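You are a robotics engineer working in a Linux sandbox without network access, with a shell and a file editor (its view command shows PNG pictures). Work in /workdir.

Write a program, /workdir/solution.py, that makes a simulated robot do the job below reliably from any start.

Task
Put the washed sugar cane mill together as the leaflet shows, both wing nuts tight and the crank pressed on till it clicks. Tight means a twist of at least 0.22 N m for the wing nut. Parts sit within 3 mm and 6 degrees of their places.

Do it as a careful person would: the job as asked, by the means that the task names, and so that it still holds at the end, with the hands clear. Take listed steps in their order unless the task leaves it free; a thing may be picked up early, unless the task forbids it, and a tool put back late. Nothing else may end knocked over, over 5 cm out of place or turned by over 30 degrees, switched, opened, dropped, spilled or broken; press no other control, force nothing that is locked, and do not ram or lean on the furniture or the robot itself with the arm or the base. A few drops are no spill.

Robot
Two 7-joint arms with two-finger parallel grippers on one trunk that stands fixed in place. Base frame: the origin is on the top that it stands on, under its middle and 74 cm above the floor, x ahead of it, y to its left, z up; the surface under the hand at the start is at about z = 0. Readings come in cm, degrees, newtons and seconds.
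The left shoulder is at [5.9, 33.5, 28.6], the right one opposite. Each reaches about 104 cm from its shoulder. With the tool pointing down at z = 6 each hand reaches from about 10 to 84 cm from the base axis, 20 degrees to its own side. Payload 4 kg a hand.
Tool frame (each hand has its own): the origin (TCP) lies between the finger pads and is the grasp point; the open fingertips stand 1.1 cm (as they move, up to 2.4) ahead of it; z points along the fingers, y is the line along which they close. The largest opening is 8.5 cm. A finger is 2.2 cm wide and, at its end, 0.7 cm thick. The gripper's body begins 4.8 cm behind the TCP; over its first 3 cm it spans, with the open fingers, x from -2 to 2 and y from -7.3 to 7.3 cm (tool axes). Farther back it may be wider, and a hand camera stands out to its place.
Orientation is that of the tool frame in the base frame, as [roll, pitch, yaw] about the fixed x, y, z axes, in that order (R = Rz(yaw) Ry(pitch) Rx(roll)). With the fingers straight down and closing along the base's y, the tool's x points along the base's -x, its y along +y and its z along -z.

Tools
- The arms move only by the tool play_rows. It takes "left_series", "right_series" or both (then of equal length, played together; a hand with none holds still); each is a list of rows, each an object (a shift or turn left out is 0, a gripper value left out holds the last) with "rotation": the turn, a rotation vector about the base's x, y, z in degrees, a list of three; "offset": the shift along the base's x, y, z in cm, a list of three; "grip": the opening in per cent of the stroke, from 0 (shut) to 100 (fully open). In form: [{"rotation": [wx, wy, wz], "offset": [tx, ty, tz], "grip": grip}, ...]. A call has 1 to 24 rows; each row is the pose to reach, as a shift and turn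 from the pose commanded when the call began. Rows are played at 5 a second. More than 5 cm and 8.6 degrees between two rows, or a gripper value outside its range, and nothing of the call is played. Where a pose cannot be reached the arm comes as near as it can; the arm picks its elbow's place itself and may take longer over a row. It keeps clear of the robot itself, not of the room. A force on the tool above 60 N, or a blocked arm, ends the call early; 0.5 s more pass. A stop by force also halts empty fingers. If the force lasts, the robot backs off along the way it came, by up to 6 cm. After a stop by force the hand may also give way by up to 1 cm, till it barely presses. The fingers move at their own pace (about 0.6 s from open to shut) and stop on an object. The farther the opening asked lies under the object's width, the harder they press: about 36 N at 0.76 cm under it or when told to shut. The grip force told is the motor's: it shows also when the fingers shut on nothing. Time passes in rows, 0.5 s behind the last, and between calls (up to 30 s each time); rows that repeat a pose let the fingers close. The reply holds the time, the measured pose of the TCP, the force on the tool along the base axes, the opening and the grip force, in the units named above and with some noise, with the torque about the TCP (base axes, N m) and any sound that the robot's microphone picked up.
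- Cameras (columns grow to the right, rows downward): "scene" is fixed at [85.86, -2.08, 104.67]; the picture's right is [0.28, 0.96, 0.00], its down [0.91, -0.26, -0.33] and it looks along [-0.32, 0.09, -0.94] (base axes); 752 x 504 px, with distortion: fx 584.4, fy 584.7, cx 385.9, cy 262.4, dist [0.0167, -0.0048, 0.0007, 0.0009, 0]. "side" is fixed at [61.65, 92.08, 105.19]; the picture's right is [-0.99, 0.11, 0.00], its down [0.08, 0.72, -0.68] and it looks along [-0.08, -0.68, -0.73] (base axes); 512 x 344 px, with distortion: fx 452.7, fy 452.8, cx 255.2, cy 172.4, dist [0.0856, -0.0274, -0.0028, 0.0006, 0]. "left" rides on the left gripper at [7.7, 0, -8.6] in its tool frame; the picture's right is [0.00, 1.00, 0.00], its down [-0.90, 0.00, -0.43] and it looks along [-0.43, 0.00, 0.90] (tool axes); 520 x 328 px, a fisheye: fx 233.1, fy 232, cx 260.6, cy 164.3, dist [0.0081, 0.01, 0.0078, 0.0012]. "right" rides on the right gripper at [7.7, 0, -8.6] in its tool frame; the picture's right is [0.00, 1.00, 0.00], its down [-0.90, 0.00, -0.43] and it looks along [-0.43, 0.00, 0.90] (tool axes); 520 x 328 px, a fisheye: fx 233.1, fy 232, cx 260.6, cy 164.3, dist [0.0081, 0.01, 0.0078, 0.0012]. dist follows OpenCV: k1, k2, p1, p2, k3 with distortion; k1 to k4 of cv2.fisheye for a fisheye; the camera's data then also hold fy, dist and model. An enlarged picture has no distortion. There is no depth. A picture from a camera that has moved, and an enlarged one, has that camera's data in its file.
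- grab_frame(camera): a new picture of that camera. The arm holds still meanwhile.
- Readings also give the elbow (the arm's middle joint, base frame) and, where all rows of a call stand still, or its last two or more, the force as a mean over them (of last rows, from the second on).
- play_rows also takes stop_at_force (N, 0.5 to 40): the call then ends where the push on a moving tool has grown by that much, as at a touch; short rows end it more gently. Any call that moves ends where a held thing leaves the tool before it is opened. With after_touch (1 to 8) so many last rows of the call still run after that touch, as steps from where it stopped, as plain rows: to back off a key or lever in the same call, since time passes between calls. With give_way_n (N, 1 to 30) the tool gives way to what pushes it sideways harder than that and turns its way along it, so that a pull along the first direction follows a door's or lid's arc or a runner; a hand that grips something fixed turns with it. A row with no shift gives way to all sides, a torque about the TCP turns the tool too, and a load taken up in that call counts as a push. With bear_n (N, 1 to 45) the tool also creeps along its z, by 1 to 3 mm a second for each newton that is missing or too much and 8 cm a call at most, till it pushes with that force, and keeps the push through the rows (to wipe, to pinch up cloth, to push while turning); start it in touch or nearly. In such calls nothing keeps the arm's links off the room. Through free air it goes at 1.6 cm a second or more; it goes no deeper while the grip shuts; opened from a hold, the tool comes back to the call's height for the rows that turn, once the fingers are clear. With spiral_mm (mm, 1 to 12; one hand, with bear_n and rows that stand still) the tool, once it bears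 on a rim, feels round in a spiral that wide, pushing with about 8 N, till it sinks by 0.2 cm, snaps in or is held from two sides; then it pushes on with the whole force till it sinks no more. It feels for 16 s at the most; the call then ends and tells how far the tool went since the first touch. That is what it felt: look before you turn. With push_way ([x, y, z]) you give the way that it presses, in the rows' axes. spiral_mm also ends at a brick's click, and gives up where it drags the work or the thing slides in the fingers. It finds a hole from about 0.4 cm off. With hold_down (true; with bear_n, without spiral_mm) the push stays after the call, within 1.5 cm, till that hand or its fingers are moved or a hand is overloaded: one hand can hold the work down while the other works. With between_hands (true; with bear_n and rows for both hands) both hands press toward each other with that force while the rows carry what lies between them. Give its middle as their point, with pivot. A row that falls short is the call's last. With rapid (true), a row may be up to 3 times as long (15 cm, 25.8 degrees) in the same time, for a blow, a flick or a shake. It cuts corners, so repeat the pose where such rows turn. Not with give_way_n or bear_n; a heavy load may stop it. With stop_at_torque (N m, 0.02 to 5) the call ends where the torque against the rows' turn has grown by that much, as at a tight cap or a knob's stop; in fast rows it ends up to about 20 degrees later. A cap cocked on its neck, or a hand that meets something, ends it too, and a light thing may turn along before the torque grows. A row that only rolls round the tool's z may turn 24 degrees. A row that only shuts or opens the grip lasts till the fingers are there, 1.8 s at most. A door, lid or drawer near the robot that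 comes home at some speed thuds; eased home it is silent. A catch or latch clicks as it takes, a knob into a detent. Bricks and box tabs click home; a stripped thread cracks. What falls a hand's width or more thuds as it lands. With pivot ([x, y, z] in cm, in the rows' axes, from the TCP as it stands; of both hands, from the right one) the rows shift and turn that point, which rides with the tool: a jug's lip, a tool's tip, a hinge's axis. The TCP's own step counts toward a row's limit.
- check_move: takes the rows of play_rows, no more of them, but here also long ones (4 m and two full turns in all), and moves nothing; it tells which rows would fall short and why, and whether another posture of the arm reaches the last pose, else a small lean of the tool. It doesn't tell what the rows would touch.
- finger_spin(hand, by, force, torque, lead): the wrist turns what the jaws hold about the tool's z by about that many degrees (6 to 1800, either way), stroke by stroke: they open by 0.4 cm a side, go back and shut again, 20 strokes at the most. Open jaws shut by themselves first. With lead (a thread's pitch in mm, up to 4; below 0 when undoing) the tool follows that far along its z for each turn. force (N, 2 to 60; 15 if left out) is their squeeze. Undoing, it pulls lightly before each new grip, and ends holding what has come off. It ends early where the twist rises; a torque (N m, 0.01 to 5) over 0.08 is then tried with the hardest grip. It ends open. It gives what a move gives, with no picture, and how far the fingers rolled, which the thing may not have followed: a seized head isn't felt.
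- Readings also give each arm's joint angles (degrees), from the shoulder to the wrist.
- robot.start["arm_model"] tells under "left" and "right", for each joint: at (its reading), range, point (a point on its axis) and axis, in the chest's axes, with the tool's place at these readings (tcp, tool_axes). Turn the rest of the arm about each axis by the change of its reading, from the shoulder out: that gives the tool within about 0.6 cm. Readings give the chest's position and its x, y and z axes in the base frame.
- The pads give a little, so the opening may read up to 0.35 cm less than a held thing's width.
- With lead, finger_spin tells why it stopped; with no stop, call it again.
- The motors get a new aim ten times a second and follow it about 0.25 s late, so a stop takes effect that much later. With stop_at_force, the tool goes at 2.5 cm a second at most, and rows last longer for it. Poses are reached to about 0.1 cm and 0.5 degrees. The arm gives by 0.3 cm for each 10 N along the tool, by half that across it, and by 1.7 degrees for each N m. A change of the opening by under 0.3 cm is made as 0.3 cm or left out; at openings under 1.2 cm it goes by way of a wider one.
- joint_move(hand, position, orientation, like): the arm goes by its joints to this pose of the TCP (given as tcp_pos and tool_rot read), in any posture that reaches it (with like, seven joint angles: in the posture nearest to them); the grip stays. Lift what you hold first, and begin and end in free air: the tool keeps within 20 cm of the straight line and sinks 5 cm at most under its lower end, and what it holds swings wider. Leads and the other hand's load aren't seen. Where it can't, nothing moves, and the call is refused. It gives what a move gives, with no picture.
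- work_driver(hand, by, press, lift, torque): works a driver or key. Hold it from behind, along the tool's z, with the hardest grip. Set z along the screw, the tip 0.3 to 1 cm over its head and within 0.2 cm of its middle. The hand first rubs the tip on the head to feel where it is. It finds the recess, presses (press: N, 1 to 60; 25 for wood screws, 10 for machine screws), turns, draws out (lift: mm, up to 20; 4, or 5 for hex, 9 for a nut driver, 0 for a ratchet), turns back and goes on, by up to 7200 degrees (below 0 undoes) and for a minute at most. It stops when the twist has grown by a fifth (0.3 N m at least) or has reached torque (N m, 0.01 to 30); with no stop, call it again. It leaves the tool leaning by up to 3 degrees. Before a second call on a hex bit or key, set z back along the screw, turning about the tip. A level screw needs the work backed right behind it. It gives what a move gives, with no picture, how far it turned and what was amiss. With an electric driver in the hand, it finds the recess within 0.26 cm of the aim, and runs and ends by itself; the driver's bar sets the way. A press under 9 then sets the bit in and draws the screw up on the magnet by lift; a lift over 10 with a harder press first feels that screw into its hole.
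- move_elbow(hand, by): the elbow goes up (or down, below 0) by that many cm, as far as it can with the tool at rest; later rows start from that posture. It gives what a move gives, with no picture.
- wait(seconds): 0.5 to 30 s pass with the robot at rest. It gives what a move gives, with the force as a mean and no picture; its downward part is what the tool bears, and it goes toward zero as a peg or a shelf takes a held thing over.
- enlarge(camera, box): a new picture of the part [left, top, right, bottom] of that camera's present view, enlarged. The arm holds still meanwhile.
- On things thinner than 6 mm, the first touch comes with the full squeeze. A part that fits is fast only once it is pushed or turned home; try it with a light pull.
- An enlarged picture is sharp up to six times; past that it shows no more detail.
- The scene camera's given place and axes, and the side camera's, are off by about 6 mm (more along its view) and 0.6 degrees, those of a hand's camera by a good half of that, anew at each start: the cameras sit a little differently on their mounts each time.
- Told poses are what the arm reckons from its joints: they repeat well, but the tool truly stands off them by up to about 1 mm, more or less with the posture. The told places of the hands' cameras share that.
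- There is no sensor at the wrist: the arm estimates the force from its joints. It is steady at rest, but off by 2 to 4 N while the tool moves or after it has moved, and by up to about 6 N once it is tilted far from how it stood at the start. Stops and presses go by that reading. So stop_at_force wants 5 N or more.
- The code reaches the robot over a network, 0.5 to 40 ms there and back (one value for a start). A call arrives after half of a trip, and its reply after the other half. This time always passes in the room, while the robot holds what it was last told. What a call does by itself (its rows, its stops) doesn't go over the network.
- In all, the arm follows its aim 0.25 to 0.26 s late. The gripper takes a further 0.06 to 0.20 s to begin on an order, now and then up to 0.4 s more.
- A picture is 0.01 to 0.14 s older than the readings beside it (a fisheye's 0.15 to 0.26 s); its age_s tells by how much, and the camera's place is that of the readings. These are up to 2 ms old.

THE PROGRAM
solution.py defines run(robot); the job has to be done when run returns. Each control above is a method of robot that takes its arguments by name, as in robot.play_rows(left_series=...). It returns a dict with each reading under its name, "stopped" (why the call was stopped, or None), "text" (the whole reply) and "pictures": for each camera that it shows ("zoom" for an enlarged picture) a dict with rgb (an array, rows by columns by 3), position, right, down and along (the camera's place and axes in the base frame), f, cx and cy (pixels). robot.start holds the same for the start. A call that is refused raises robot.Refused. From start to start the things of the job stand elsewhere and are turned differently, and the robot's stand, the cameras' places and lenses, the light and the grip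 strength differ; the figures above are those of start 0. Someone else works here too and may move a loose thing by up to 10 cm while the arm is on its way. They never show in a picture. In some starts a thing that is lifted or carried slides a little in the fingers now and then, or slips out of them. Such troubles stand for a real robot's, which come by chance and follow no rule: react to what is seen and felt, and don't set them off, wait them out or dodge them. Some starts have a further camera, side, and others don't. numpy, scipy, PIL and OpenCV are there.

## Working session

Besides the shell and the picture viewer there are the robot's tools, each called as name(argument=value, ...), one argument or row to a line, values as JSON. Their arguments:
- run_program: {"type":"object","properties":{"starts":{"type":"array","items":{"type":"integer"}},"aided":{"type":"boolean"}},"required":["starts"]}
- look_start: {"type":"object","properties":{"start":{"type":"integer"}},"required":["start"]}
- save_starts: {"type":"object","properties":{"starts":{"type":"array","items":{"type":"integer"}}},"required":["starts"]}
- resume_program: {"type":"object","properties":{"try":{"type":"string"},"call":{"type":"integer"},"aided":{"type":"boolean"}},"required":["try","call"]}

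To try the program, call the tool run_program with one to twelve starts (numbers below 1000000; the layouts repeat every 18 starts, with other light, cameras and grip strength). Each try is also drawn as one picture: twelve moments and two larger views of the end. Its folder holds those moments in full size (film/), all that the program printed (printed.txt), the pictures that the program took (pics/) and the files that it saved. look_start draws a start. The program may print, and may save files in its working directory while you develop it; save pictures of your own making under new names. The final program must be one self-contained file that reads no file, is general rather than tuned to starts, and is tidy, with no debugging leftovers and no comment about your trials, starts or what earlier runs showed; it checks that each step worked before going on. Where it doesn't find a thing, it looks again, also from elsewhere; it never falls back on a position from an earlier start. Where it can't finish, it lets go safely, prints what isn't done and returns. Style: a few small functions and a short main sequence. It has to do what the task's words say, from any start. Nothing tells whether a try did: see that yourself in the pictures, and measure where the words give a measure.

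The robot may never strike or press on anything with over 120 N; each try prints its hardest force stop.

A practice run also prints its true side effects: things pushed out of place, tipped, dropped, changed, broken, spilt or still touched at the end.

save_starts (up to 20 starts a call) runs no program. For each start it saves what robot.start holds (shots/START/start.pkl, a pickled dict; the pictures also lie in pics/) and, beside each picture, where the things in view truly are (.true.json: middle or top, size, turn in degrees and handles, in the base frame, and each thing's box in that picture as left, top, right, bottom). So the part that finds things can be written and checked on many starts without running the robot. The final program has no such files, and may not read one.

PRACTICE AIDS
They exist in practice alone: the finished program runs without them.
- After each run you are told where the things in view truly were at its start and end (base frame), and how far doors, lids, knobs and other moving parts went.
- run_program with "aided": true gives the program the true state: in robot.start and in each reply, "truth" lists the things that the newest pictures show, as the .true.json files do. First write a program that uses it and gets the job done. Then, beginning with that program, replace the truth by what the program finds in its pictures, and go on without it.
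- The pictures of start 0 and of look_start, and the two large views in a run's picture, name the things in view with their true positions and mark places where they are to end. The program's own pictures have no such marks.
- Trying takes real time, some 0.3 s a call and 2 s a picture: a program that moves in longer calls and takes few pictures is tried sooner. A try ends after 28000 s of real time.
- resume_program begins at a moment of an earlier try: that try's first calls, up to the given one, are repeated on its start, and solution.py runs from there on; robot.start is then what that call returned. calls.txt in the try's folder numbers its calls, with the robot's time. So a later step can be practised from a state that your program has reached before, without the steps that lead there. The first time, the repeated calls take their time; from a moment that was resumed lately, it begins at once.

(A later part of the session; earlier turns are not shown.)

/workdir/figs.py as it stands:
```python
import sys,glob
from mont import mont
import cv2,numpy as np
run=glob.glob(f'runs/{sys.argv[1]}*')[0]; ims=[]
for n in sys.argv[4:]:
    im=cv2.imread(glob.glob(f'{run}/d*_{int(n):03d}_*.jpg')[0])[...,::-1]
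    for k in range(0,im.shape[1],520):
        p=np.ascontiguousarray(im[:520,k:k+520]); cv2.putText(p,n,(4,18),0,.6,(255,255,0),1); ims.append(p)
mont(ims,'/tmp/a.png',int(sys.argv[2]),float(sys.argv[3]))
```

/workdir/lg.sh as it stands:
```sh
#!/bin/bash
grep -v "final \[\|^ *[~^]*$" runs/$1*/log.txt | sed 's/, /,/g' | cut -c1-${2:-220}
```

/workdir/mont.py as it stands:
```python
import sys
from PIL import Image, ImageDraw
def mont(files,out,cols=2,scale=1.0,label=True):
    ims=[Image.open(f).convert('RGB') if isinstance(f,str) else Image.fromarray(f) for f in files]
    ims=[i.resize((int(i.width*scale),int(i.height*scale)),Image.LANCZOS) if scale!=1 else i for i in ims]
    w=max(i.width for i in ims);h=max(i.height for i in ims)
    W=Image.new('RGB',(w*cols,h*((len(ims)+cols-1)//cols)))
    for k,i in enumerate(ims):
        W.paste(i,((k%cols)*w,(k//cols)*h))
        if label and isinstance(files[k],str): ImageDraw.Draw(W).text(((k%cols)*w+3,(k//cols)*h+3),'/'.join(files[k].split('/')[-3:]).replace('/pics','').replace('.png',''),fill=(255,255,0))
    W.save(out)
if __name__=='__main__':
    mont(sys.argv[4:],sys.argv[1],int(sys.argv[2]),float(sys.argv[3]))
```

```bash
cd /workdir && cat src/e_bench.py src/g_steps.py
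```

```text
# ---------------------------------------------------------------- what stands where, and getting about

DOWN = axes((0, 0, 0), -Y, -Z)
CUBE = box(SIDES, SIDES, SIDES)


class Trouble(Exception):
    """Something didn't go as it should."""


class Thing:
    """A thing on the table, or, once it has a seat, a part that sits in the frame."""

    def __init__(self, kind, pose):
        self.kind, self.shape, self.pose, self.seat = kind, kind.shape, pose, None

    @property
    def middle(self):
        return self.kind.middle(self.pose)

    @property
    def corners(self):
        return apply(self.pose, self.shape.corners)


class Bench:
    """The robot's arms and what it knows of the table."""

    def __init__(self, robot):
        self.robot, self.things, self.frame, self.table = robot, [], None, None
        readings = dict(robot.start)
        self.left, self.right = self.arms = [Arm(robot, side, readings) for side in ('left', 'right')]
        self.scene_mount = np.eye(4)
        self.fixtures = [(MAST, np.eye(4))] + [(COLUMN, shift(*arm.shoulder[:2])) for arm in self.arms]

    def all_of(self, *kinds):
        return [thing for thing in self.things if thing.kind in kinds]

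    def placed(self, *but):
        """The things that no hand holds, as a list of (shape, pose)."""
        but = (*but, *(arm.held for arm in self.arms))
        return [(thing.shape, thing.pose) for thing in self.things if thing not in but]

    def set_frame(self, pose):
        self.frame.pose = pose
        for thing in self.things:
            thing.pose = thing.pose if thing.seat is None else pose @ thing.seat

    def other(self, arm):
        return self.right if arm is self.left else self.left

    def nearest_arm(self, point):
        return min(self.arms, key=lambda arm: np.linalg.norm((point - arm.shoulder)[:2]))

    def from_edge(self, point):
        """How far inside the table's outline a point lies."""
        return cv2.pointPolygonTest(self.table, (float(point[0]), float(point[1])), True)

    def level(self, point):
        """The height of the table or board under a point."""
        return max([0.0] + [BOARD_TOP for board in self.all_of(*BOARDS)
                            if board.shape.distance(apply(inv(board.pose), [[*point[:2], BOARD_TOP / 2]]))[0] < 0])

    def room(self, arm, pose, width, enough, *but):
        """How far the arm at this pose keeps from everything, but no more than enough."""
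        body, other = arm.body(pose, width), self.other(arm)
        spare = clearance(body, other.body(other.pose, other.width), enough + 3) - 3
        return min(spare, clearance(body[1:], self.fixtures, enough),
                   clearance(body, self.placed(*but), enough), *(lowest(*piece) for piece in body))


def raised(pose, height):
    return shift(z=max(0.0, height - pose[2, 3])) @ pose


def route(bench, arm, start, goal):
    """Two corners of a free way up, across and down from start to goal; None if there is none."""
    for height in (0, 14, 21, 28, 36, 44):
        up, over = raised(start, height), raised(goal, height)
        if min(arm.slack(up), arm.slack(over)) < min(0, arm.slack(start)) - 1:
            continue
        rising, sinking = between(start, up, 3, 9), between(goal, over, 3, 9)
        margins = [min(2.0, bench.room(arm, pose, arm.width, 2.5) - 0.4) for pose in (start, goal)]
        checks = [(arm.sweep(up, over, 3, 12), max(0.5, min(margins)) if height == 0 else 2.0),
                  (rising, min(margins[0], 0.8)), (sinking, min(margins[1], 0.8))]
        if all(bench.room(arm, pose, arm.width, max(margin, 0) + 0.1) >= margin
               for poses, margin in checks for pose in poses):
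            return up, over
    return None


def travel(bench, arm, goal):
    """Takes the hand through free air to the goal, after the other arm has made way."""
    other = bench.other(arm)
    if not other.held and clearance(arm.body(goal, 8.5), other.body(other.pose, 8.5), 15) < 15:
        park(bench, other)
    corners = route(bench, arm, arm.pose, goal)
    if corners is None:
        raise Trouble(f'the {arm.side} arm has no free way')
    step, angle = (3.5, 7.0) if arm.held else (7.0, 18.0)
    up, over = corners
    poses = [*between(arm.pose, up, step, angle), up, *arm.sweep(up, over, step, angle), over,
             *between(over, goal, step, angle)]
    if arm.play(poses, rapid=not arm.held) or arm.slide(goal) or gap(arm.pose, goal)[0] > 1:
        raise Trouble(f'the {arm.side} arm was stopped on its way')


def parking(arm):
    return shift(22, arm.outward * 62, 38) @ turn(Z * arm.outward * 60) @ DOWN


def park(bench, arm):
    if gap(arm.pose, parking(arm))[0] > 2:
        travel(bench, arm, parking(arm))


# ---------------------------------------------------------------- finding the things

def scene_picture(bench):
    """A sharp picture of the whole table."""
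    height, width = bench.robot.start['pictures']['scene']['rgb'].shape[:2]
    boxes = [[max(0, i * width / 3 - 4), max(0, j * height / 3 - 3),
              min(width, (i + 1) * width / 3 + 4), min(height, (j + 1) * height / 3 + 3)]
             for i in range(3) for j in range(3)]
    tiles = [bench.robot.enlarge(camera='scene', box=part)['pictures']['zoom'] for part in boxes]
    return Picture(mosaic(tiles), bench.scene_mount, bench.fixtures)


def sightings(bench, picture, kind, spots, cell, *but):
    """(merit, share of edges confirmed, pose) of what looks like this kind near the spots, the best first."""
    others = [(thing.shape, thing.pose) for thing in bench.things
              if thing not in but and (thing.kind not in BOARDS or kind in BOARDS)]
    hidden = cv2.dilate(picture.covered(others + picture.screens), np.ones((9, 9))) > 0
    ground = picture.on_level(np.indices(hidden.shape)[::-1, ::8, ::8].transpose(1, 2, 0), 0.0)
    beyond = np.array([[bench.from_edge(point) < 0.5 for point in row] for row in ground], np.uint8)
    hidden |= cv2.resize(beyond, hidden.shape[::-1], interpolation=cv2.INTER_NEAREST) > 0
    clues, found = Clues(picture, kind, np.mean(spots, 0), cell, hidden), []
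    for pose, top in clues.search(spots):
        middle, eye = kind.middle(pose), picture.pose[:3, 3]
        rise = bench.level(middle) * (kind in PARTS)
        pose = shift(*(eye - middle) * rise / (eye - middle)[2]) @ pose
        pose, share = refine([picture], kind.shape, pose, [1, 1, 0.05 * kind.wobble, kind.wobble, kind.wobble, 5],
                             others, kind.shape.radius / 8)
        found.append((2 * share + clues.likeness(pose, top)[clues.half, clues.half], share, pose))
    return sorted(found, key=lambda sighting: -sighting[0])


def table_spots(bench, step, around=(45, 0), reach=75):
    """Points on the table, step apart, within reach of a place."""
    offsets = np.arange(-(reach // step), reach // step + 1) * step
    spots = [np.array([around[0] + x, around[1] + y, 0.0]) for x in offsets for y in offsets]
    return [spot for spot in spots if bench.from_edge(spot) > -step / 2]


def add_best(bench, picture, kind):
    """Notes the thing of this kind that the picture shows best."""
    seen = sightings(bench, picture, kind, table_spots(bench, 16), 10)
    bench.things += [Thing(kind, pose) for _, _, pose in seen[:1]]


def add_leaflet(bench, pictures):
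    """Notes the leaflet: a light card that faces the frame, with the green table before and beside it."""
    card = apply(CARD, [(x, y, 0) for x in np.linspace(-20, 20, 11) for y in (1, 4, 9, 15, 22, 28)])
    around = np.vstack([[(x, -11, 0) for x in np.linspace(-20, 20, 11)],
                        apply(CARD, [(22.5 * side, y, 0) for side in SIDES for y in (1, 3, 5, 8, 11, 14)])])
    points, weights = np.vstack([card, around]), np.r_[np.ones(len(card)), np.full(len(around), -2.0)]
    spots, best = np.array(table_spots(bench, 1.5, bench.frame.middle / 4, 40)), (-np.inf, None)
    votes = [np.pad((p.colours['light'] - p.colours['green']) * (1 - p.covered(p.screens)), 1) for p in pictures]
    for rotation in (turn(Z * yaw) for yaw in range(0, 360, 3)):
        facing = spots[unit(spots - bench.frame.middle) @ rotation[:3, 1] > 0.3]
        scores = np.zeros(len(facing))
        for picture, vote in zip(pictures, votes):
            pixels = np.clip(picture.project(facing[:, None] + apply(rotation, points)) + 1, 0, picture.size + 1).astype(int)
            scores += vote[pixels[..., 1], pixels[..., 0]] @ weights
        if len(facing) and scores.max() > best[0]:
            best = scores.max(), shift(*facing[scores.argmax()]) @ rotation
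    bench.things.append(Thing(LEAFLET, refine(pictures[-1:], LEAFLET.shape, best[1], [1, 1, 0.01, 0.01, 0.01, 3], [], 2.5)[0]))


def viewpoints(bench, arm, target, distance, leans, roll):
    """Free poses of the hand from which its camera looks at the target; those with an early lean and the
    wrist near that roll come first."""
    poses = []
    for (rank, lean), yaw in itertools.product(enumerate(leans), range(0, 360, 15)):
        tool = turn(Z * yaw) @ DOWN @ turn(Y * lean)
        pose = shift(*target - apply(tool @ arm.camera, [0, -0.15 * distance, distance])) @ tool
        if arm.slack(pose) > 6:
            poses.append((35 * rank + abs(arm.posture(pose)[5] - roll), pose))
    return (pose for _, pose in sorted(poses, key=lambda pair: pair[0])
            if clearance(arm.body(pose, 8.5), bench.placed(), 3) >= 3
            and clearance(gripper(pose, 8.5), bench.fixtures, 3) >= 3)


def calibrate(bench, arm):
    """Looks at the frame from several sides to learn how the hand's camera truly sits, and where the frame is."""
    frame, pictures = bench.frame, []
    for roll, leans in ((-110, (25, 5)), (-50, (-25, -10, 5)), (50, (-25, -10, 5)), (110, (25, 5))):
        travel(bench, arm, next(viewpoints(bench, arm, frame.middle, 27, leans, roll)))
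        pictures.append(arm.look(frame.corners))
    rough = refine(pictures, frame.shape, flat(frame.pose), [2, 2, 0.01, 0.01, 0.01, 4], [], 2.5)[0]
    numbers = 0.0
    for scale in (0.3, 0.6, 1.0):
        small = [picture.shrunk(scale) for picture in pictures]
        numbers, shares = fit(lambda n: [(p, p.told @ nudge(n[6:]), frame.shape, moved(frame.shape, rough, n[:6]), [])
                                         for p in small],
                              [1, 1, 0.01, 0.01, 0.01, 2, 0.4, 0.4, 0.6, 0.4, 0.4, 0.4], (5, 4, 3, 2), numbers)
    if min(shares) < 0.25:
        raise Trouble('the frame is not where it seemed to be')
    arm.mount = nudge(numbers[6:])
    bench.set_frame(moved(frame.shape, rough, numbers[:6]))


def survey(bench):
    """Finds everything on the table and gets the cameras to agree."""
    for arm in bench.arms:
        arm.slide(raised(arm.pose, 40), 4.5)
        arm.swing_to(parking(arm))
    picture = scene_picture(bench)
    bench.table = table_outline(picture)
    add_best(bench, picture, FRAME)
    bench.frame = bench.things[0]
    travel(bench, bench.right, shift(*bench.frame.pose[:2, 3] - (5, 8), 36) @ DOWN @ turn(Y * -6))
    add_leaflet(bench, [picture, bench.right.look()])
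    told = bench.frame.middle
    for arm in (bench.right, bench.left):
        calibrate(bench, arm)
        park(bench, arm)
    picture.mount = bench.scene_mount = inv(picture.told) @ shift(*(bench.frame.middle - told) * [1, 1, 0]) @ picture.told
    for kind in (*BOARDS, *PARTS):
        add_best(bench, picture, kind)
# ---------------------------------------------------------------- fitting the parts

SIEVE_IN_PAN = shift(y=-3.5, z=0.4)
SEATS = {PAN: [shift(0, PAN_Y, 1.4)], SIEVE: [shift(0, PAN_Y, 1.4) @ SIEVE_IN_PAN], LOWER: [shift(0, AXIS_Y, 6.27)],
         BLOCK: [shift(side * POST_X, AXIS_Y, 8.36) for side in SIDES], DRIVE: [shift(0, AXIS_Y, 10.45)],
         PLATE: [shift(0, AXIS_Y, 13.0)], NUT: [shift(*stud, 14.0) for stud in STUDS],
         CRANK: [shift(7.4, AXIS_Y, 10.45)]}
# The heights over its seat at which a part is lined up anew; it is let go at the last one.
HEIGHTS = {PAN: (12.5, 1.3, 0), SIEVE: (2.6, 0), LOWER: (8.0, 0), BLOCK: (6.7, 4.45), DRIVE: (3.8, 0), PLATE: (2.7, 0)}


def see_frame(bench, arm, picture):
    """Corrects the frame's pose from a picture of the hand's camera."""
    frame = bench.frame
    screens = bench.placed(frame) + arm.body(arm.pose, arm.width)[4:]
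    pose, share = refine([picture], frame.shape, flat(frame.pose), [0.2, 0.2, 0.05, 0.1, 0.1, 0.4], screens, 0.8)
    bench.set_frame(pose)
    return share


def line_up(bench, arm, seat):
    """Brings the held part to a pose in the frame's axes, by sight of both."""
    thing = arm.held
    for _ in range(3):
        thing.pose = arm.pose @ arm.in_hand
        picture = arm.look(around(np.vstack([thing.corners, thing.corners - 2 * Z]), 0.5 + 3 / thing.shape.radius))
        see_frame(bench, arm, picture)
        see_held(bench, arm, picture, 0.15)
        goal = bring(arm, bench.frame.pose @ seat)
        miss = gap(arm.pose, goal)
        arm.slide(goal)
        if miss[0] < 0.15 and miss[1] < 1.0:
            return


def lower_in(bench, arm, seat, grip):
    """Lowers the held part into its seat and lets go."""
    thing, heights = arm.held, HEIGHTS[arm.held.kind]
    travel(bench, arm, bring(arm, bench.frame.pose @ shift(z=heights[0] + 1) @ seat))
    for here, there in zip(heights, heights[1:]):
        line_up(bench, arm, shift(z=here) @ seat)
        goal = bring(arm, bench.frame.pose @ shift(z=there - 0.1) @ seat)
        arm.slide(goal, 0.5, stop_at_force=7)
        if (arm.pose - goal)[2, 3] > 0.4:
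            raise Trouble(f'the {thing.kind.name} does not go in')
    let_go(arm, grip.opening)
    thing.seat = seat
    bench.set_frame(bench.frame.pose)


def fit_part(bench, thing, seat):
    for _ in range(4):
        arm, picture = locate(bench, thing)
        goal = bench.frame.pose @ shift(z=HEIGHTS[thing.kind][-1]) @ seat
        grip, thing.pose, end, final = plan(bench, arm, thing, goal)
        take(bench, arm, thing, grip, picture)
        if final:
            return lower_in(bench, arm, seat @ inv(goal) @ end, grip)
        set_down(bench, arm, end, grip)
```

```bash
cd /workdir && cat src/f_handling.py; cat dev_tail.py dev_watch.py build.py offline.py; cat /tmp/m.py
```

```text
# ---------------------------------------------------------------- ways to hold the parts

STAND_OFF = 4.5


class Grip:
    """The tool's pose in a part's own axes, the part's width there, and whether it can be fitted so."""

    def __init__(self, pose, width, final, cost):
        self.pose, self.width, self.final, self.cost = pose, width, final, cost
        self.opening = min(8.4, width + 1.5)


def grips(point, closing, approach, width, bite, leans=(0,), final=False, cost=0):
    """Grips whose fingertips reach by bite past a point; they lean about the line of closing."""
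    return [Grip(axes(point, side * closing, apply(turn(closing * lean), approach)) @ shift(z=bite - fingertip(width)),
                 width, final, cost + abs(lean)) for lean in leans for side in SIDES]


LEANS = (0, 12, -12, 25, -25)
GRIPS = {
    PAN: grips((0, -7.45, 2.2), Y, -Z, 0.3, 1.15, (0,), True) + grips((0, -7.45, 2.2), Y, -Z, 0.3, 0.9, LEANS[1:], True, 10)
    + [grip for point, closing in (((0, 7.45, 2.2), Y), ((0, -7.45, 2.2), Y), ((4.05, 0, 2.2), X), ((-4.05, 0, 2.2), X))
       for grip in grips(point, closing, -Z, 0.3, 1.2, LEANS)],
    SIEVE: grips((0, 0, 4.2), Y, -Z, 0.3, 1.4, LEANS, True),
    LOWER: grips((0, 0, 0), Y, -Z, 3.9, 0.9, LEANS, True),
    DRIVE: grips((0.3, 0, 0), Y, -Z, 3.95, 0.9, LEANS, True),
    BLOCK: grips((0, 0, 1.6), X, -Z, 1.8, 1.25, (0,), True) + grips((0, 0, 1.6), X, -Z, 1.8, 1.5, LEANS),
    PLATE: grips((0, 0, 0.5), Y, -Z, 5.6, 0.8, LEANS, True),
    NUT: grips((0, 0, 2.2), Y, -Z, 0.35, 0.85, (0,), True),
    CRANK: [],
}


def variants(kind, pose):
    """The poses in which a thing of this kind looks the same."""
    rolls = (0, 12, -12, 25, -25) if kind.rolls else (0,)
    return [kind.upright(pose) @ same @ turn(X * roll) for same in kind.same for roll in rolls]


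def awkwardness(bench, arm, thing, pose, grip):
    """What it costs the arm to hold the thing at this pose with this grip; inf if it can't."""
    tool = pose @ grip.pose
    back, lean = tool @ shift(z=-STAND_OFF), tilt_of(tool[:3, 2], -Z)
    if lean > 72 or min(arm.slack(tool), arm.slack(back), arm.slack(shift(z=5) @ tool)) < 3:
        return np.inf
    floors, others = [(board.shape, board.pose) for board in bench.all_of(*BOARDS)], bench.placed(thing, *bench.all_of(*BOARDS))
    hands = [gripper(tool, grip.width), gripper(tool, grip.opening), gripper(back, grip.opening)]
    if min(min(clearance(hand, floors, 0.2), *(lowest(*piece) for piece in hand)) for hand in hands[:2]) < 0.05:
        return np.inf
    room = min(clearance(hand + arm.body(tool, 0)[:2], others + bench.fixtures[:1], 1.5) for hand in hands)
    posture = arm.posture(tool)
    strain = max(0, 25 - arm.slack(tool)) + 0.05 * abs(posture[5]) + 0.1 * abs(posture[3])
    return np.inf if room < 0.1 else grip.cost + 0.5 * lean + strain + 15 / room


def ways(bench, arm, thing, pose, among):
    """For each of these grips that is possible, its least cost and the thing's pose that gives it."""
    costs = {grip: min(((awkwardness(bench, arm, thing, variant, grip), variant) for variant in variants(thing.kind, pose)),
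                       key=lambda pair: pair[0]) for grip in among}
    return {grip: pair for grip, pair in costs.items() if pair[0] < np.inf}


def best_carry(first, second):
    """(cost, grip, pose at the start, pose at the end) of the cheapest grip that two sets of ways share."""
    return min(((first[grip][0] + second[grip][0], grip, first[grip][1], second[grip][1]) for grip in first if grip in second),
               key=lambda carry: carry[0], default=None)


def free_spots(bench, arm, thing):
    """Bare places on the table where the arm works easily, the best first."""
    def merit(spot):
        room = min([bench.from_edge(spot)] + [shape.distance(apply(inv(pose), [spot + 0.5 * Z]))[0]
                                              for shape, pose in bench.placed(thing) + bench.fixtures])
        reach = np.linalg.norm((spot - arm.shoulder)[:2])
        return 6 * min(room - thing.shape.radius, 8) - abs(reach - 48) - 0.3 * np.linalg.norm(spot - thing.middle) \
            if room > thing.shape.radius + 1.5 else -np.inf
    merits = sorted(((merit(spot), spot) for spot in table_spots(bench, 3)), key=lambda pair: -pair[0])
    spots = []
    for value, spot in merits:
        if value > -np.inf and len(spots) < 3 and all(np.linalg.norm(spot - other) > 8 for other in spots):
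            spots.append(spot)
    return spots


def plan(bench, arm, thing, goal):
    """(grip, pose at the start, pose at the end, whether that is the goal) of the next carry towards the goal."""
    kind = thing.kind
    takes = ways(bench, arm, thing, thing.pose, GRIPS[kind])
    fits = ways(bench, arm, thing, goal, [grip for grip in GRIPS[kind] if grip.final])
    direct = best_carry(takes, fits)
    if direct:
        return *direct[1:], True
    stopovers = []
    for spot in free_spots(bench, arm, thing):
        for rest, yaw in itertools.product(kind.rests, range(0, 360, 30)):
            pose = shift(*spot) @ turn(Z * yaw) @ rest
            carry = best_carry(takes, ways(bench, arm, thing, pose, takes))
            if carry:
                onward = best_carry(ways(bench, arm, thing, pose, fits), fits)
                stopovers.append((carry[0] + (onward[0] if onward else 1000), *carry[1:]))
        if stopovers and min(stopover[0] for stopover in stopovers) < 1000:
            break
    if not stopovers:
        raise Trouble(f'the {arm.side} hand has no grip for the {kind.name}')
    return *min(stopovers, key=lambda stopover: stopover[0])[1:], False


# ---------------------------------------------------------------- looking at a part, taking it and setting it down

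def around(points, margin):
    return (points[:, None] + margin * CUBE).reshape(-1, 3)


def view(bench, arm, target, distance):
    """Brings the hand's camera over the target."""
    roll = np.clip(arm.posture(arm.pose)[5], -60, 60)
    pose = next(viewpoints(bench, arm, target, distance, (25, 10, -5, 40, 55), roll), None)
    if pose is None:
        raise Trouble(f'the {arm.side} hand cannot look there')
    arm.set_width(8.5)
    travel(bench, arm, pose)


def inspect(bench, arm, thing, spot):
    """Looks closely for the thing at a spot. Returns the picture if it is there."""
    view(bench, arm, spot, 19 + 0.8 * thing.shape.radius)
    picture = arm.look(spot + (thing.shape.radius + 2) * CUBE * [1, 1, 0])
    seen = sightings(bench, picture, thing.kind, [spot * [1, 1, 0]], 3, thing)
    if seen and seen[0][0] > 1.5:
        thing.pose = seen[0][2]
        return picture
    return None


def locate(bench, thing):
    """Finds a loose thing exactly. Returns the arm that looks at it and the picture."""
    arm = bench.nearest_arm(thing.middle)
    picture = inspect(bench, arm, thing, thing.middle)
    if picture is None:
        seen = sightings(bench, arm.look(), thing.kind, table_spots(bench, 7, thing.middle, 14), 4.5, thing)
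        picture = seen and inspect(bench, arm, thing, thing.kind.middle(seen[0][2]))
    if not picture:
        raise Trouble(f'the {thing.kind.name} is not to be seen')
    return arm, picture


def take(bench, arm, thing, grip, first):
    """Picks the thing up; first is a picture of it from elsewhere."""
    arm.set_width(grip.opening)
    travel(bench, arm, thing.pose @ grip.pose @ shift(z=-STAND_OFF))
    picture = arm.look(around(thing.corners, 0.7))
    spread = [0.3, 0.3, 0.2, thing.kind.wobble, thing.kind.wobble, 4]
    pose, share = refine([first, picture], thing.shape, thing.pose, spread, bench.placed(thing), 0.6)
    if share < 0.25:
        raise Trouble(f'the {thing.kind.name} has moved')
    thing.pose = keep_roll(thing.kind, pose, thing.pose)
    tool = thing.pose @ grip.pose
    arm.slide(tool @ shift(z=-STAND_OFF))
    arm.slide(tool, stop_at_force=7)
    if gap(arm.pose, tool)[0] > 0.35:
        arm.slide(tool @ shift(z=-STAND_OFF))
        raise Trouble(f'something is in the way of the hand at the {thing.kind.name}')
    arm.set_width(0)
    if not -0.45 < arm.width - grip.width < 0.25:
        arm.set_width(grip.opening)
        arm.slide(tool @ shift(z=-STAND_OFF))
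        raise Trouble(f'the {thing.kind.name} is not between the fingers')
    arm.held, arm.in_hand = thing, inv(grip.pose)
    see_held(bench, arm, arm.look(around(thing.corners, 0.5)), 0.05)
    arm.slide(shift(z=3) @ arm.pose, 1.0)


def keep_roll(kind, pose, before):
    """The pose of a round thing with the roll that it had before."""
    return axes(pose[:3, 3], np.cross(before[:3, 2], pose[:3, 0]), np.cross(pose[:3, 0], np.cross(before[:3, 2], pose[:3, 0]))) \
        if kind.rolls else pose


def see_held(bench, arm, picture, slip):
    """Corrects where the held thing sits in the fingers, along which it may have slid by about slip cm."""
    thing, tool = arm.held, arm.pose
    spread = [0.3, 0.02, slip, 0.2, 3.0, 0.2]
    pose, share = refine([picture], thing.shape, tool @ arm.in_hand, spread, bench.placed(), 0.6, tool)
    thing.pose = keep_roll(thing.kind, pose, tool @ arm.in_hand)
    arm.in_hand = inv(tool) @ thing.pose
    return share


def bring(arm, pose):
    """The pose of the tool that puts the held thing at this pose."""
    return pose @ inv(arm.in_hand)


def let_go(arm, opening):
    """Opens the fingers and draws them back."""
    arm.held.pose, arm.held = arm.pose @ arm.in_hand, None
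    arm.set_width(opening)
    arm.slide(arm.pose @ shift(z=-STAND_OFF), 1.5)


def set_down(bench, arm, pose, grip):
    """Stands the held thing on the table."""
    above = shift(z=2.0) @ pose
    travel(bench, arm, bring(arm, above))
    see_held(bench, arm, arm.look(around(apply(above, arm.held.shape.corners), 0.7)), 0.15)
    arm.slide(bring(arm, shift(z=0.5) @ pose))
    arm.slide(bring(arm, shift(z=-0.05) @ pose), 0.15, stop_at_force=6)
    let_go(arm, grip.opening)


# ================================================================ DEV HARNESS
import pickle, time, sys, io, os, base64, traceback, zlib
DEV = dict(n=0, fig=0, t0=time.time(), truth={})
_G = globals()
import types
sys.modules['sol'] = _m = types.ModuleType('sol')
for _n in ('Bench', 'Arm', 'Thing', 'Grip'):
    if _n in _G: _G[_n].__module__ = 'sol'; setattr(_m, _n, _G[_n])
_LOG = open('log.txt', 'w') if __name__ != 'offline' else sys.stdout
class _P(pickle.Pickler):
    def persistent_id(self, o):
        if isinstance(o, Kind): return ('kind', [k for k, v in _G.items() if v is o][0])
        if isinstance(o, Shape):
            for k, v in _G.items():
                if v is o: return ('shape', k)
                if isinstance(v, Kind) and v.shape is o: return ('kshape', k)
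            return ('fingers', round(float(o.solids[1][:, 1].min() * 2), 1))
        if isinstance(o, Proxy): return ('robot', '')
        if isinstance(o, Picture): return ('pic', (o.data, o.mount, o.screens))
class _U(pickle.Unpickler):
    def persistent_load(self, p):
        t, k = p
        if t in ('kind', 'shape'): return _G[k]
        if t == 'kshape': return _G[k].shape
        if t == 'fingers': return fingers_shape(k)
        if t == 'pic': return Picture(*k)
        return DEV.get('robot')
    def find_class(self, m, n):
        return _G[n] if n in ('Bench', 'Arm', 'Thing', 'Grip') else super().find_class(m, n)
def dumps(o):
    b = io.BytesIO(); _P(b).dump(o); return b.getvalue()
def loads(b): return _U(io.BytesIO(b)).load()
def say(*a): print(f"[{DEV['n']} {time.time()-DEV['t0']:.0f}s]", *a, file=_LOG, flush=True)
def six(p): return np.r_[p[:3, 3].round(2), rotvec_of(p).round(1)].tolist()
class Proxy:
    def __init__(self, robot):
        self.r, self.start, self.Refused = robot, robot.start, robot.Refused
        self.note(robot.start)
    def note(self, r):
        for t in r.get('truth') or []: DEV['truth'].setdefault(t['name'], {})[tuple(t['centre'])] = (DEV['n'], t)
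    def __getattr__(self, name):
        def f(**k):
            try: r = getattr(self.r, name)(**k)
            except self.Refused as e:
                say('REFUSED', name, e); raise
            DEV['n'] += 1; self.note(r)
            extra = [l for l in r['text'].split('\n') if l and not l.startswith(('left_', 'right_', 'left joints', 'right joints', 'time_s', 'chest', 'truth'))] if name not in ('enlarge', 'grab_frame') else []
            if r['stopped'] or extra: say('   ', name, ' '.join(extra).replace('the force on the tool changed by as much as was asked; the commanded pose now lies on the row\'s line, as far along as the tool got', 'FORCE')[:600])
            return r
        return f
def dev_overlay(pic, items):
    im = np.ascontiguousarray(pic.data['rgb'].copy())
    for shape, pose, screens in items:
        for p in pic.edges(shape, pose, screens)[1]:
            u, v = p.round().astype(int); im[v, u] = (255, 0, 0)
    return im
def dev_save(tag, ims):
    DEV['fig'] += 1
    cv2.imwrite(f"d{DEV['n']:04d}_{DEV['fig']:03d}_{tag}.jpg", np.hstack(ims)[..., ::-1], [cv2.IMWRITE_JPEG_QUALITY, 92])
def dev_truth(thing):
    names = [n for n in DEV['truth'] if thing.kind.name.split()[-1] in n and thing.kind.name.split()[0] in n]
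    c = [v for n in names for v in DEV['truth'][n].values()]
    if not c: return ''
    n, t = min(c, key=lambda v: np.linalg.norm(thing.middle - v[1]['centre']))
    return f"err {(thing.middle - t['centre']).round(2).tolist()} yaw {np.degrees(np.arctan2(thing.pose[1,0],thing.pose[0,0])):.1f}/{t['yaw']} tilt {tilt_of(thing.pose[:3,2],Z):.1f}/{t['tilt']} (call {n})"
def checkpoint(bench, tag):
    open(f"ck_{DEV['n']:04d}_{tag}.pkl", 'wb').write(dumps((bench, {k: v for k, v in bench.robot.start.items()}, DEV['n'])))
    say('CHECKPOINT', tag)
def restore(robot, blob):
    DEV['robot'] = robot
    now = robot.start
    bench, start, DEV['n'] = loads(zlib.decompress(base64.b64decode(blob)))
    robot.start = start
    bench.left.readings.update({k: v for k, v in now.items() if k.startswith(('left_', 'right_'))})
    return bench
def watch(name, after=None, before=None):
    if name not in _G: return
    f = _G[name]
    def g(*a, **k):
        if before: before(*a, **k)
        r = f(*a, **k)
        if after: after(r, *a, **k)
        return r
    _G[name] = g
watch('calibrate', lambda r, bench, arm: say('calibrated', arm.side, six(arm.mount), dev_truth(bench.frame)))
_fit = fit
def fit(scene, spread, reaches, start=0.0):
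    r = _fit(scene, spread, reaches, start)
    DEV['last'] = (scene, r)
    return r
def show_last(tag):
    scene, (numbers, shares) = DEV['last']
    ims = {}
    for pic, cam, shape, pose, screens in scene(numbers):
        ims.setdefault(id(pic), (pic, []))[1].append((shape, pic.pose @ inv(cam) @ pose, screens))
    ims = [dev_overlay(*v) for v in ims.values()]
    h = max(i.shape[0] for i in ims)
    dev_save(tag, [np.pad(i, ((0, h - i.shape[0]), (0, 0), (0, 0))) for i in ims])
    return np.round(shares, 2).tolist()
watch('calibrate', lambda r, bench, arm: say('   shares', show_last('cal')))
watch('sightings', lambda r, bench, picture, kind, *a: say('sightings', kind.name, [(round(float(m), 2), round(float(s), 2)) for m, s, p in r], dev_truth(Thing(kind, r[0][2])) if r else ''))
def _added(r, bench, picture, kind, *a):
    t = bench.things[-1]
    if kind is SIEVE:
        say('final', [(t.kind.name, dev_truth(t)) for t in bench.things])
        dev_save('survey', [cv2.resize(dev_overlay(picture, [(t.shape, t.pose, []) for t in bench.things]), None, fx=1, fy=1)])
watch('add_best', _added)
watch('add_leaflet', lambda r, bench, p: say('leaflet', dev_truth(bench.things[-1])))
def _refined(r, pictures, shape, pose, spread, screens, doubt, along=np.eye(4)):
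    caller = sys._getframe(2).f_code.co_name
    if caller in ('sightings', 'calibrate', 'add_leaflet'): return
    name = [v.name for v in _G.values() if isinstance(v, Kind) and v.shape is shape]
    pivot = axes(apply(pose, shape.centre), along[:3, 1], along[:3, 2])
    d = six(inv(pivot) @ r[0] @ inv(pose) @ pivot)
    say('  refine', caller, name, 'moved', d, 'shares', show_last(caller), 'fig', DEV['fig'])
    open(f"f{DEV['fig']:03d}.pkl", 'wb').write(dumps((pictures, shape, pose, spread, screens, doubt, along, r)))
watch('refine', _refined)
watch('inspect', lambda r, bench, arm, thing, spot: r and dev_save('inspect', [dev_overlay(r, [(thing.shape, thing.pose, [])])]))
watch('plan', lambda r, bench, arm, thing, goal: say('plan', thing.kind.name, arm.side, 'grip', six(r[0].pose), 'final', r[3], 'pick', arm.posture(r[1] @ r[0].pose).round().tolist(), 'put', arm.posture(r[2] @ r[0].pose).round().tolist(), six(r[2])[:3]))
watch('take', lambda r, bench, arm, thing, grip, first: say('taken', thing.kind.name, 'width', arm.width, 'force', arm.reading('gripper_force'), arm.reading('wrist_force').tolist(), 'in hand', six(arm.in_hand @ grip.pose)))
watch('let_go', before=lambda arm, o: say('let go at', six(inv(DEV['bench'].frame.pose) @ arm.pose @ arm.in_hand), 'force', arm.reading('wrist_force').tolist()))
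"""build.py final | build.py dev MAIN.py [checkpoint.pkl]"""
import glob,sys,base64,zlib
src='\n\n'.join(open(f).read().rstrip('\n')+'\n' for f in sorted(glob.glob('/workdir/src/[a-z]_*.py')))
if sys.argv[1]=='dev':
    src+=open('/workdir/dev_tail.py').read()+open('/workdir/dev_watch.py').read()
    src+='\nBLOB = %r\n'%(base64.b64encode(zlib.compress(open(sys.argv[3],'rb').read())) if len(sys.argv)>3 else None)
    src+=open(sys.argv[2]).read()
    src+='''
def run(robot):
    robot = DEV['robot'] = Proxy(robot)
    bench = restore(robot, BLOB) if BLOB else Bench(robot)
    DEV['bench'] = bench
    try: dev_main(bench)
    except Exception as e: traceback.print_exc(file=_LOG); print(repr(e)); 'last' in DEV and say(show_last('crash'))
    checkpoint(bench, 'end'); say('cpu', time.process_time())
'''
open('/workdir/solution.py','w').write(src); compile(src,'solution.py','exec'); print(len(src.split('\n')),'lines')
import glob,pickle,json,sys,os
_main=__name__
__name__='offline'
exec('\n\n'.join(open(f).read() for f in sorted(glob.glob('/workdir/src/[a-z]_*.py')))+open('/workdir/dev_tail.py').read())
from mont import mont
import tr
class Mock:
    def __init__(self,s): self.start=tr.start(s%18)
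def set_pose(arm,pose,width=None):
    arm.readings[arm.side+'_tcp_pos']=pose[:3,3].tolist(); arm.readings[arm.side+'_tool_rot']=Rotation.from_matrix(pose[:3,:3]).as_euler('xyz',degrees=True).tolist()
    if width is not None: arm.readings[arm.side+'_gripper_width']=width
def load_ck(f):
    bench,start,n=loads(open(f,'rb').read()); return bench
def load_pic(f,arm=None,width=8.5,mount=np.eye(4)):
    d=json.load(open(f[:-4]+'.json')); d={k:np.array(v) if isinstance(v,list) else v for k,v in d.items()}; d['rgb']=cv2.imread(f)[...,::-1].copy()
    P=Picture(d,mount)
    if arm: P.screens=gripper(P.told@inv(arm.camera),width)[:1]
    return P
def show(pics,items,out='/tmp/a.png',cols=3,scale=1):
    mont([dev_overlay(p,[(s,q,[]) for s,q in items]) for p in pics],out,cols,scale)
def dev_main(bench):
    if not BLOB: survey(bench); checkpoint(bench,'survey')
    for kind in (PAN,SIEVE,LOWER,BLOCK,DRIVE,PLATE):
        for thing,seat in zip(bench.all_of(kind),SEATS[kind]):
            if thing.seat is None:
                fit_part(bench,thing,seat); checkpoint(bench,kind.name.split()[-1])
```

```bash
cd /workdir; ./lg.sh 015 260 | tail -40; head -5 runs/015_start4/calls.txt; wc -l runs/015_start4/calls.txt; ls runs
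```

```text
[113 85s]   refine see_held ['sieve'] moved [-0.12,-0.02,0.03,0.0,-1.9,-0.1] shares [0.62] fig 5
[116 87s]   refine see_frame ['frame'] moved [0.03,0.01,0.0,-0.0,-0.0,-0.0] shares [0.68] fig 6
[116 87s]   refine see_held ['sieve'] moved [-0.07,0.02,-0.02,-0.0,-0.9,0.1] shares [0.6] fig 7
[118 89s] let go at [-0.0,-3.74,1.74,-0.0,-0.3,-0.3] force [-2.4,3.6,-0.6]
[120 91s] CHECKPOINT sieve
[127 96s] sightings lower roller [(1.77,0.46),(1.07,0.25),(0.97,0.23),(0.92,0.21),(0.7,0.21),(0.6,0.2)] err [0.18,0.01,-0.04] yaw 89.1/179.0 tilt 0.0/90 (call 127)
[127 96s] plan lower roller left grip [0.0,0.0,1.38,0.0,180.0,0.0] final True pick [-9.0,44.0,97.0,-2.0,51.0,84.0] put [-49.0,47.0,81.0,15.0,47.0,19.0] [48.66,-7.67,6.27]
[132 101s]   refine take ['lower roller'] moved [-0.2,0.04,-0.11,0.0,0.0,1.0] shares [0.42,0.64] fig 9
[137 105s]   refine see_held ['lower roller'] moved [0.07,0.0,-0.01,0.0,-0.3,-0.0] shares [0.63] fig 10
[138 106s] taken lower roller width 4.03 force 36.3 [0.1,-0.4,-4.9] in hand [0.08,0.0,-0.01,-0.0,-0.3,-0.0]
[142 112s]   refine see_frame ['frame'] moved [-0.14,0.09,0.05,-0.0,0.0,-0.0] shares [0.82] fig 11
[142 112s]   refine see_held ['lower roller'] moved [-0.01,-0.0,-0.16,-0.0,1.5,-0.0] shares [0.71] fig 12
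[145 114s]   refine see_frame ['frame'] moved [-0.01,0.03,0.05,-0.1,0.0,-0.0] shares [0.84] fig 13
[145 114s]   refine see_held ['lower roller'] moved [-0.01,-0.0,-0.08,0.0,0.9,-0.0] shares [0.74] fig 14
[147 118s]     play_rows stopped in row 17 (left hand): FORCE
[147 118s] let go at [-0.04,3.75,6.55,-12.2,0.1,0.3] force [-2.2,-0.7,-3.9]
[149 120s] CHECKPOINT roller
[156 128s] sightings bearing block [(2.41,0.67),(1.2,0.18),(1.12,0.19),(1.1,0.23),(1.06,0.21),(1.05,0.21)] err [0.03,-0.12,-0.0] yaw 111.9/112.0 tilt 0.1/0 (call 156)
[156 128s] plan bearing block right grip [0.0,0.0,2.79,127.3,-127.3,0.0] final True pick [10.0,40.0,101.0,-0.0,39.0,-12.0] put [25.0,32.0,92.0,-0.0,56.0,13.0] [49.64,-12.63,12.87]
[161 131s]   refine take ['bearing block'] moved [0.0,-0.01,0.04,-0.2,-0.1,-0.2] shares [0.61,0.49] fig 16
[166 135s]   refine see_held ['bearing block'] moved [0.03,0.01,0.01,0.1,0.5,-0.1] shares [0.51] fig 17
[167 136s] taken bearing block width 1.78 force 35.9 [-0.5,2.1,-3.0] in hand [0.01,0.02,0.01,0.1,0.5,-0.1]
[171 142s]   refine see_frame ['frame'] moved [0.07,-0.07,0.01,-0.1,-0.0,0.2] shares [0.83] fig 18
[171 142s]   refine see_held ['bearing block'] moved [-0.11,0.01,0.15,-0.0,-0.6,0.0] shares [0.63] fig 19
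[174 144s]   refine see_frame ['frame'] moved [-0.01,0.04,0.01,-0.1,-0.0,0.1] shares [0.81] fig 20
[174 144s]   refine see_held ['bearing block'] moved [-0.06,0.01,0.06,0.1,-0.1,0.0] shares [0.68] fig 21
[176 145s]     play_rows stopped in row 4 (right hand): FORCE
Traceback (most recent call last):
  File "solution.py",line 1390,in run
    try: dev_main(bench)
  File "solution.py",line 1384,in dev_main
    fit_part(bench,thing,seat); checkpoint(bench,kind.name.split()[-1])
  File "solution.py",line 1252,in fit_part
    return lower_in(bench,arm,seat @ inv(goal) @ end,grip)
  File "solution.py",line 1239,in lower_in
    raise Trouble(f'the {thing.kind.name} does not go in')
<run_path>.Trouble: the bearing block does not go in
[176 145s] [0.68]
[176 145s] CHECKPOINT end
[176 145s] cpu 6.909894526
1 1.2 s play_rows
2 9.1 s joint_move
3 10.2 s play_rows
4 18.2 s joint_move
5 18.2 s enlarge
176 runs/015_start4/calls.txt
002_start15
003_start4
004_start4
005_start4
006_start4
007_start4
008_start18
008_start19
008_start20
008_start21
008_start22
008_start23
009_start24
009_start25
009_start26
009_start27
009_start28
009_start29
009_start30
009_start31
009_start32
009_start33
009_start34
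009_start35
010_start21
010_start24
010_start4
011_start21
011_start24
011_start4
012_start21
012_start24
013_start21
013_start4
014_start4
015_start4
```

```bash
cd /workdir && python3 figs.py 015 3 1 16 17 18 19 20 21
```

```text
(no output)
```

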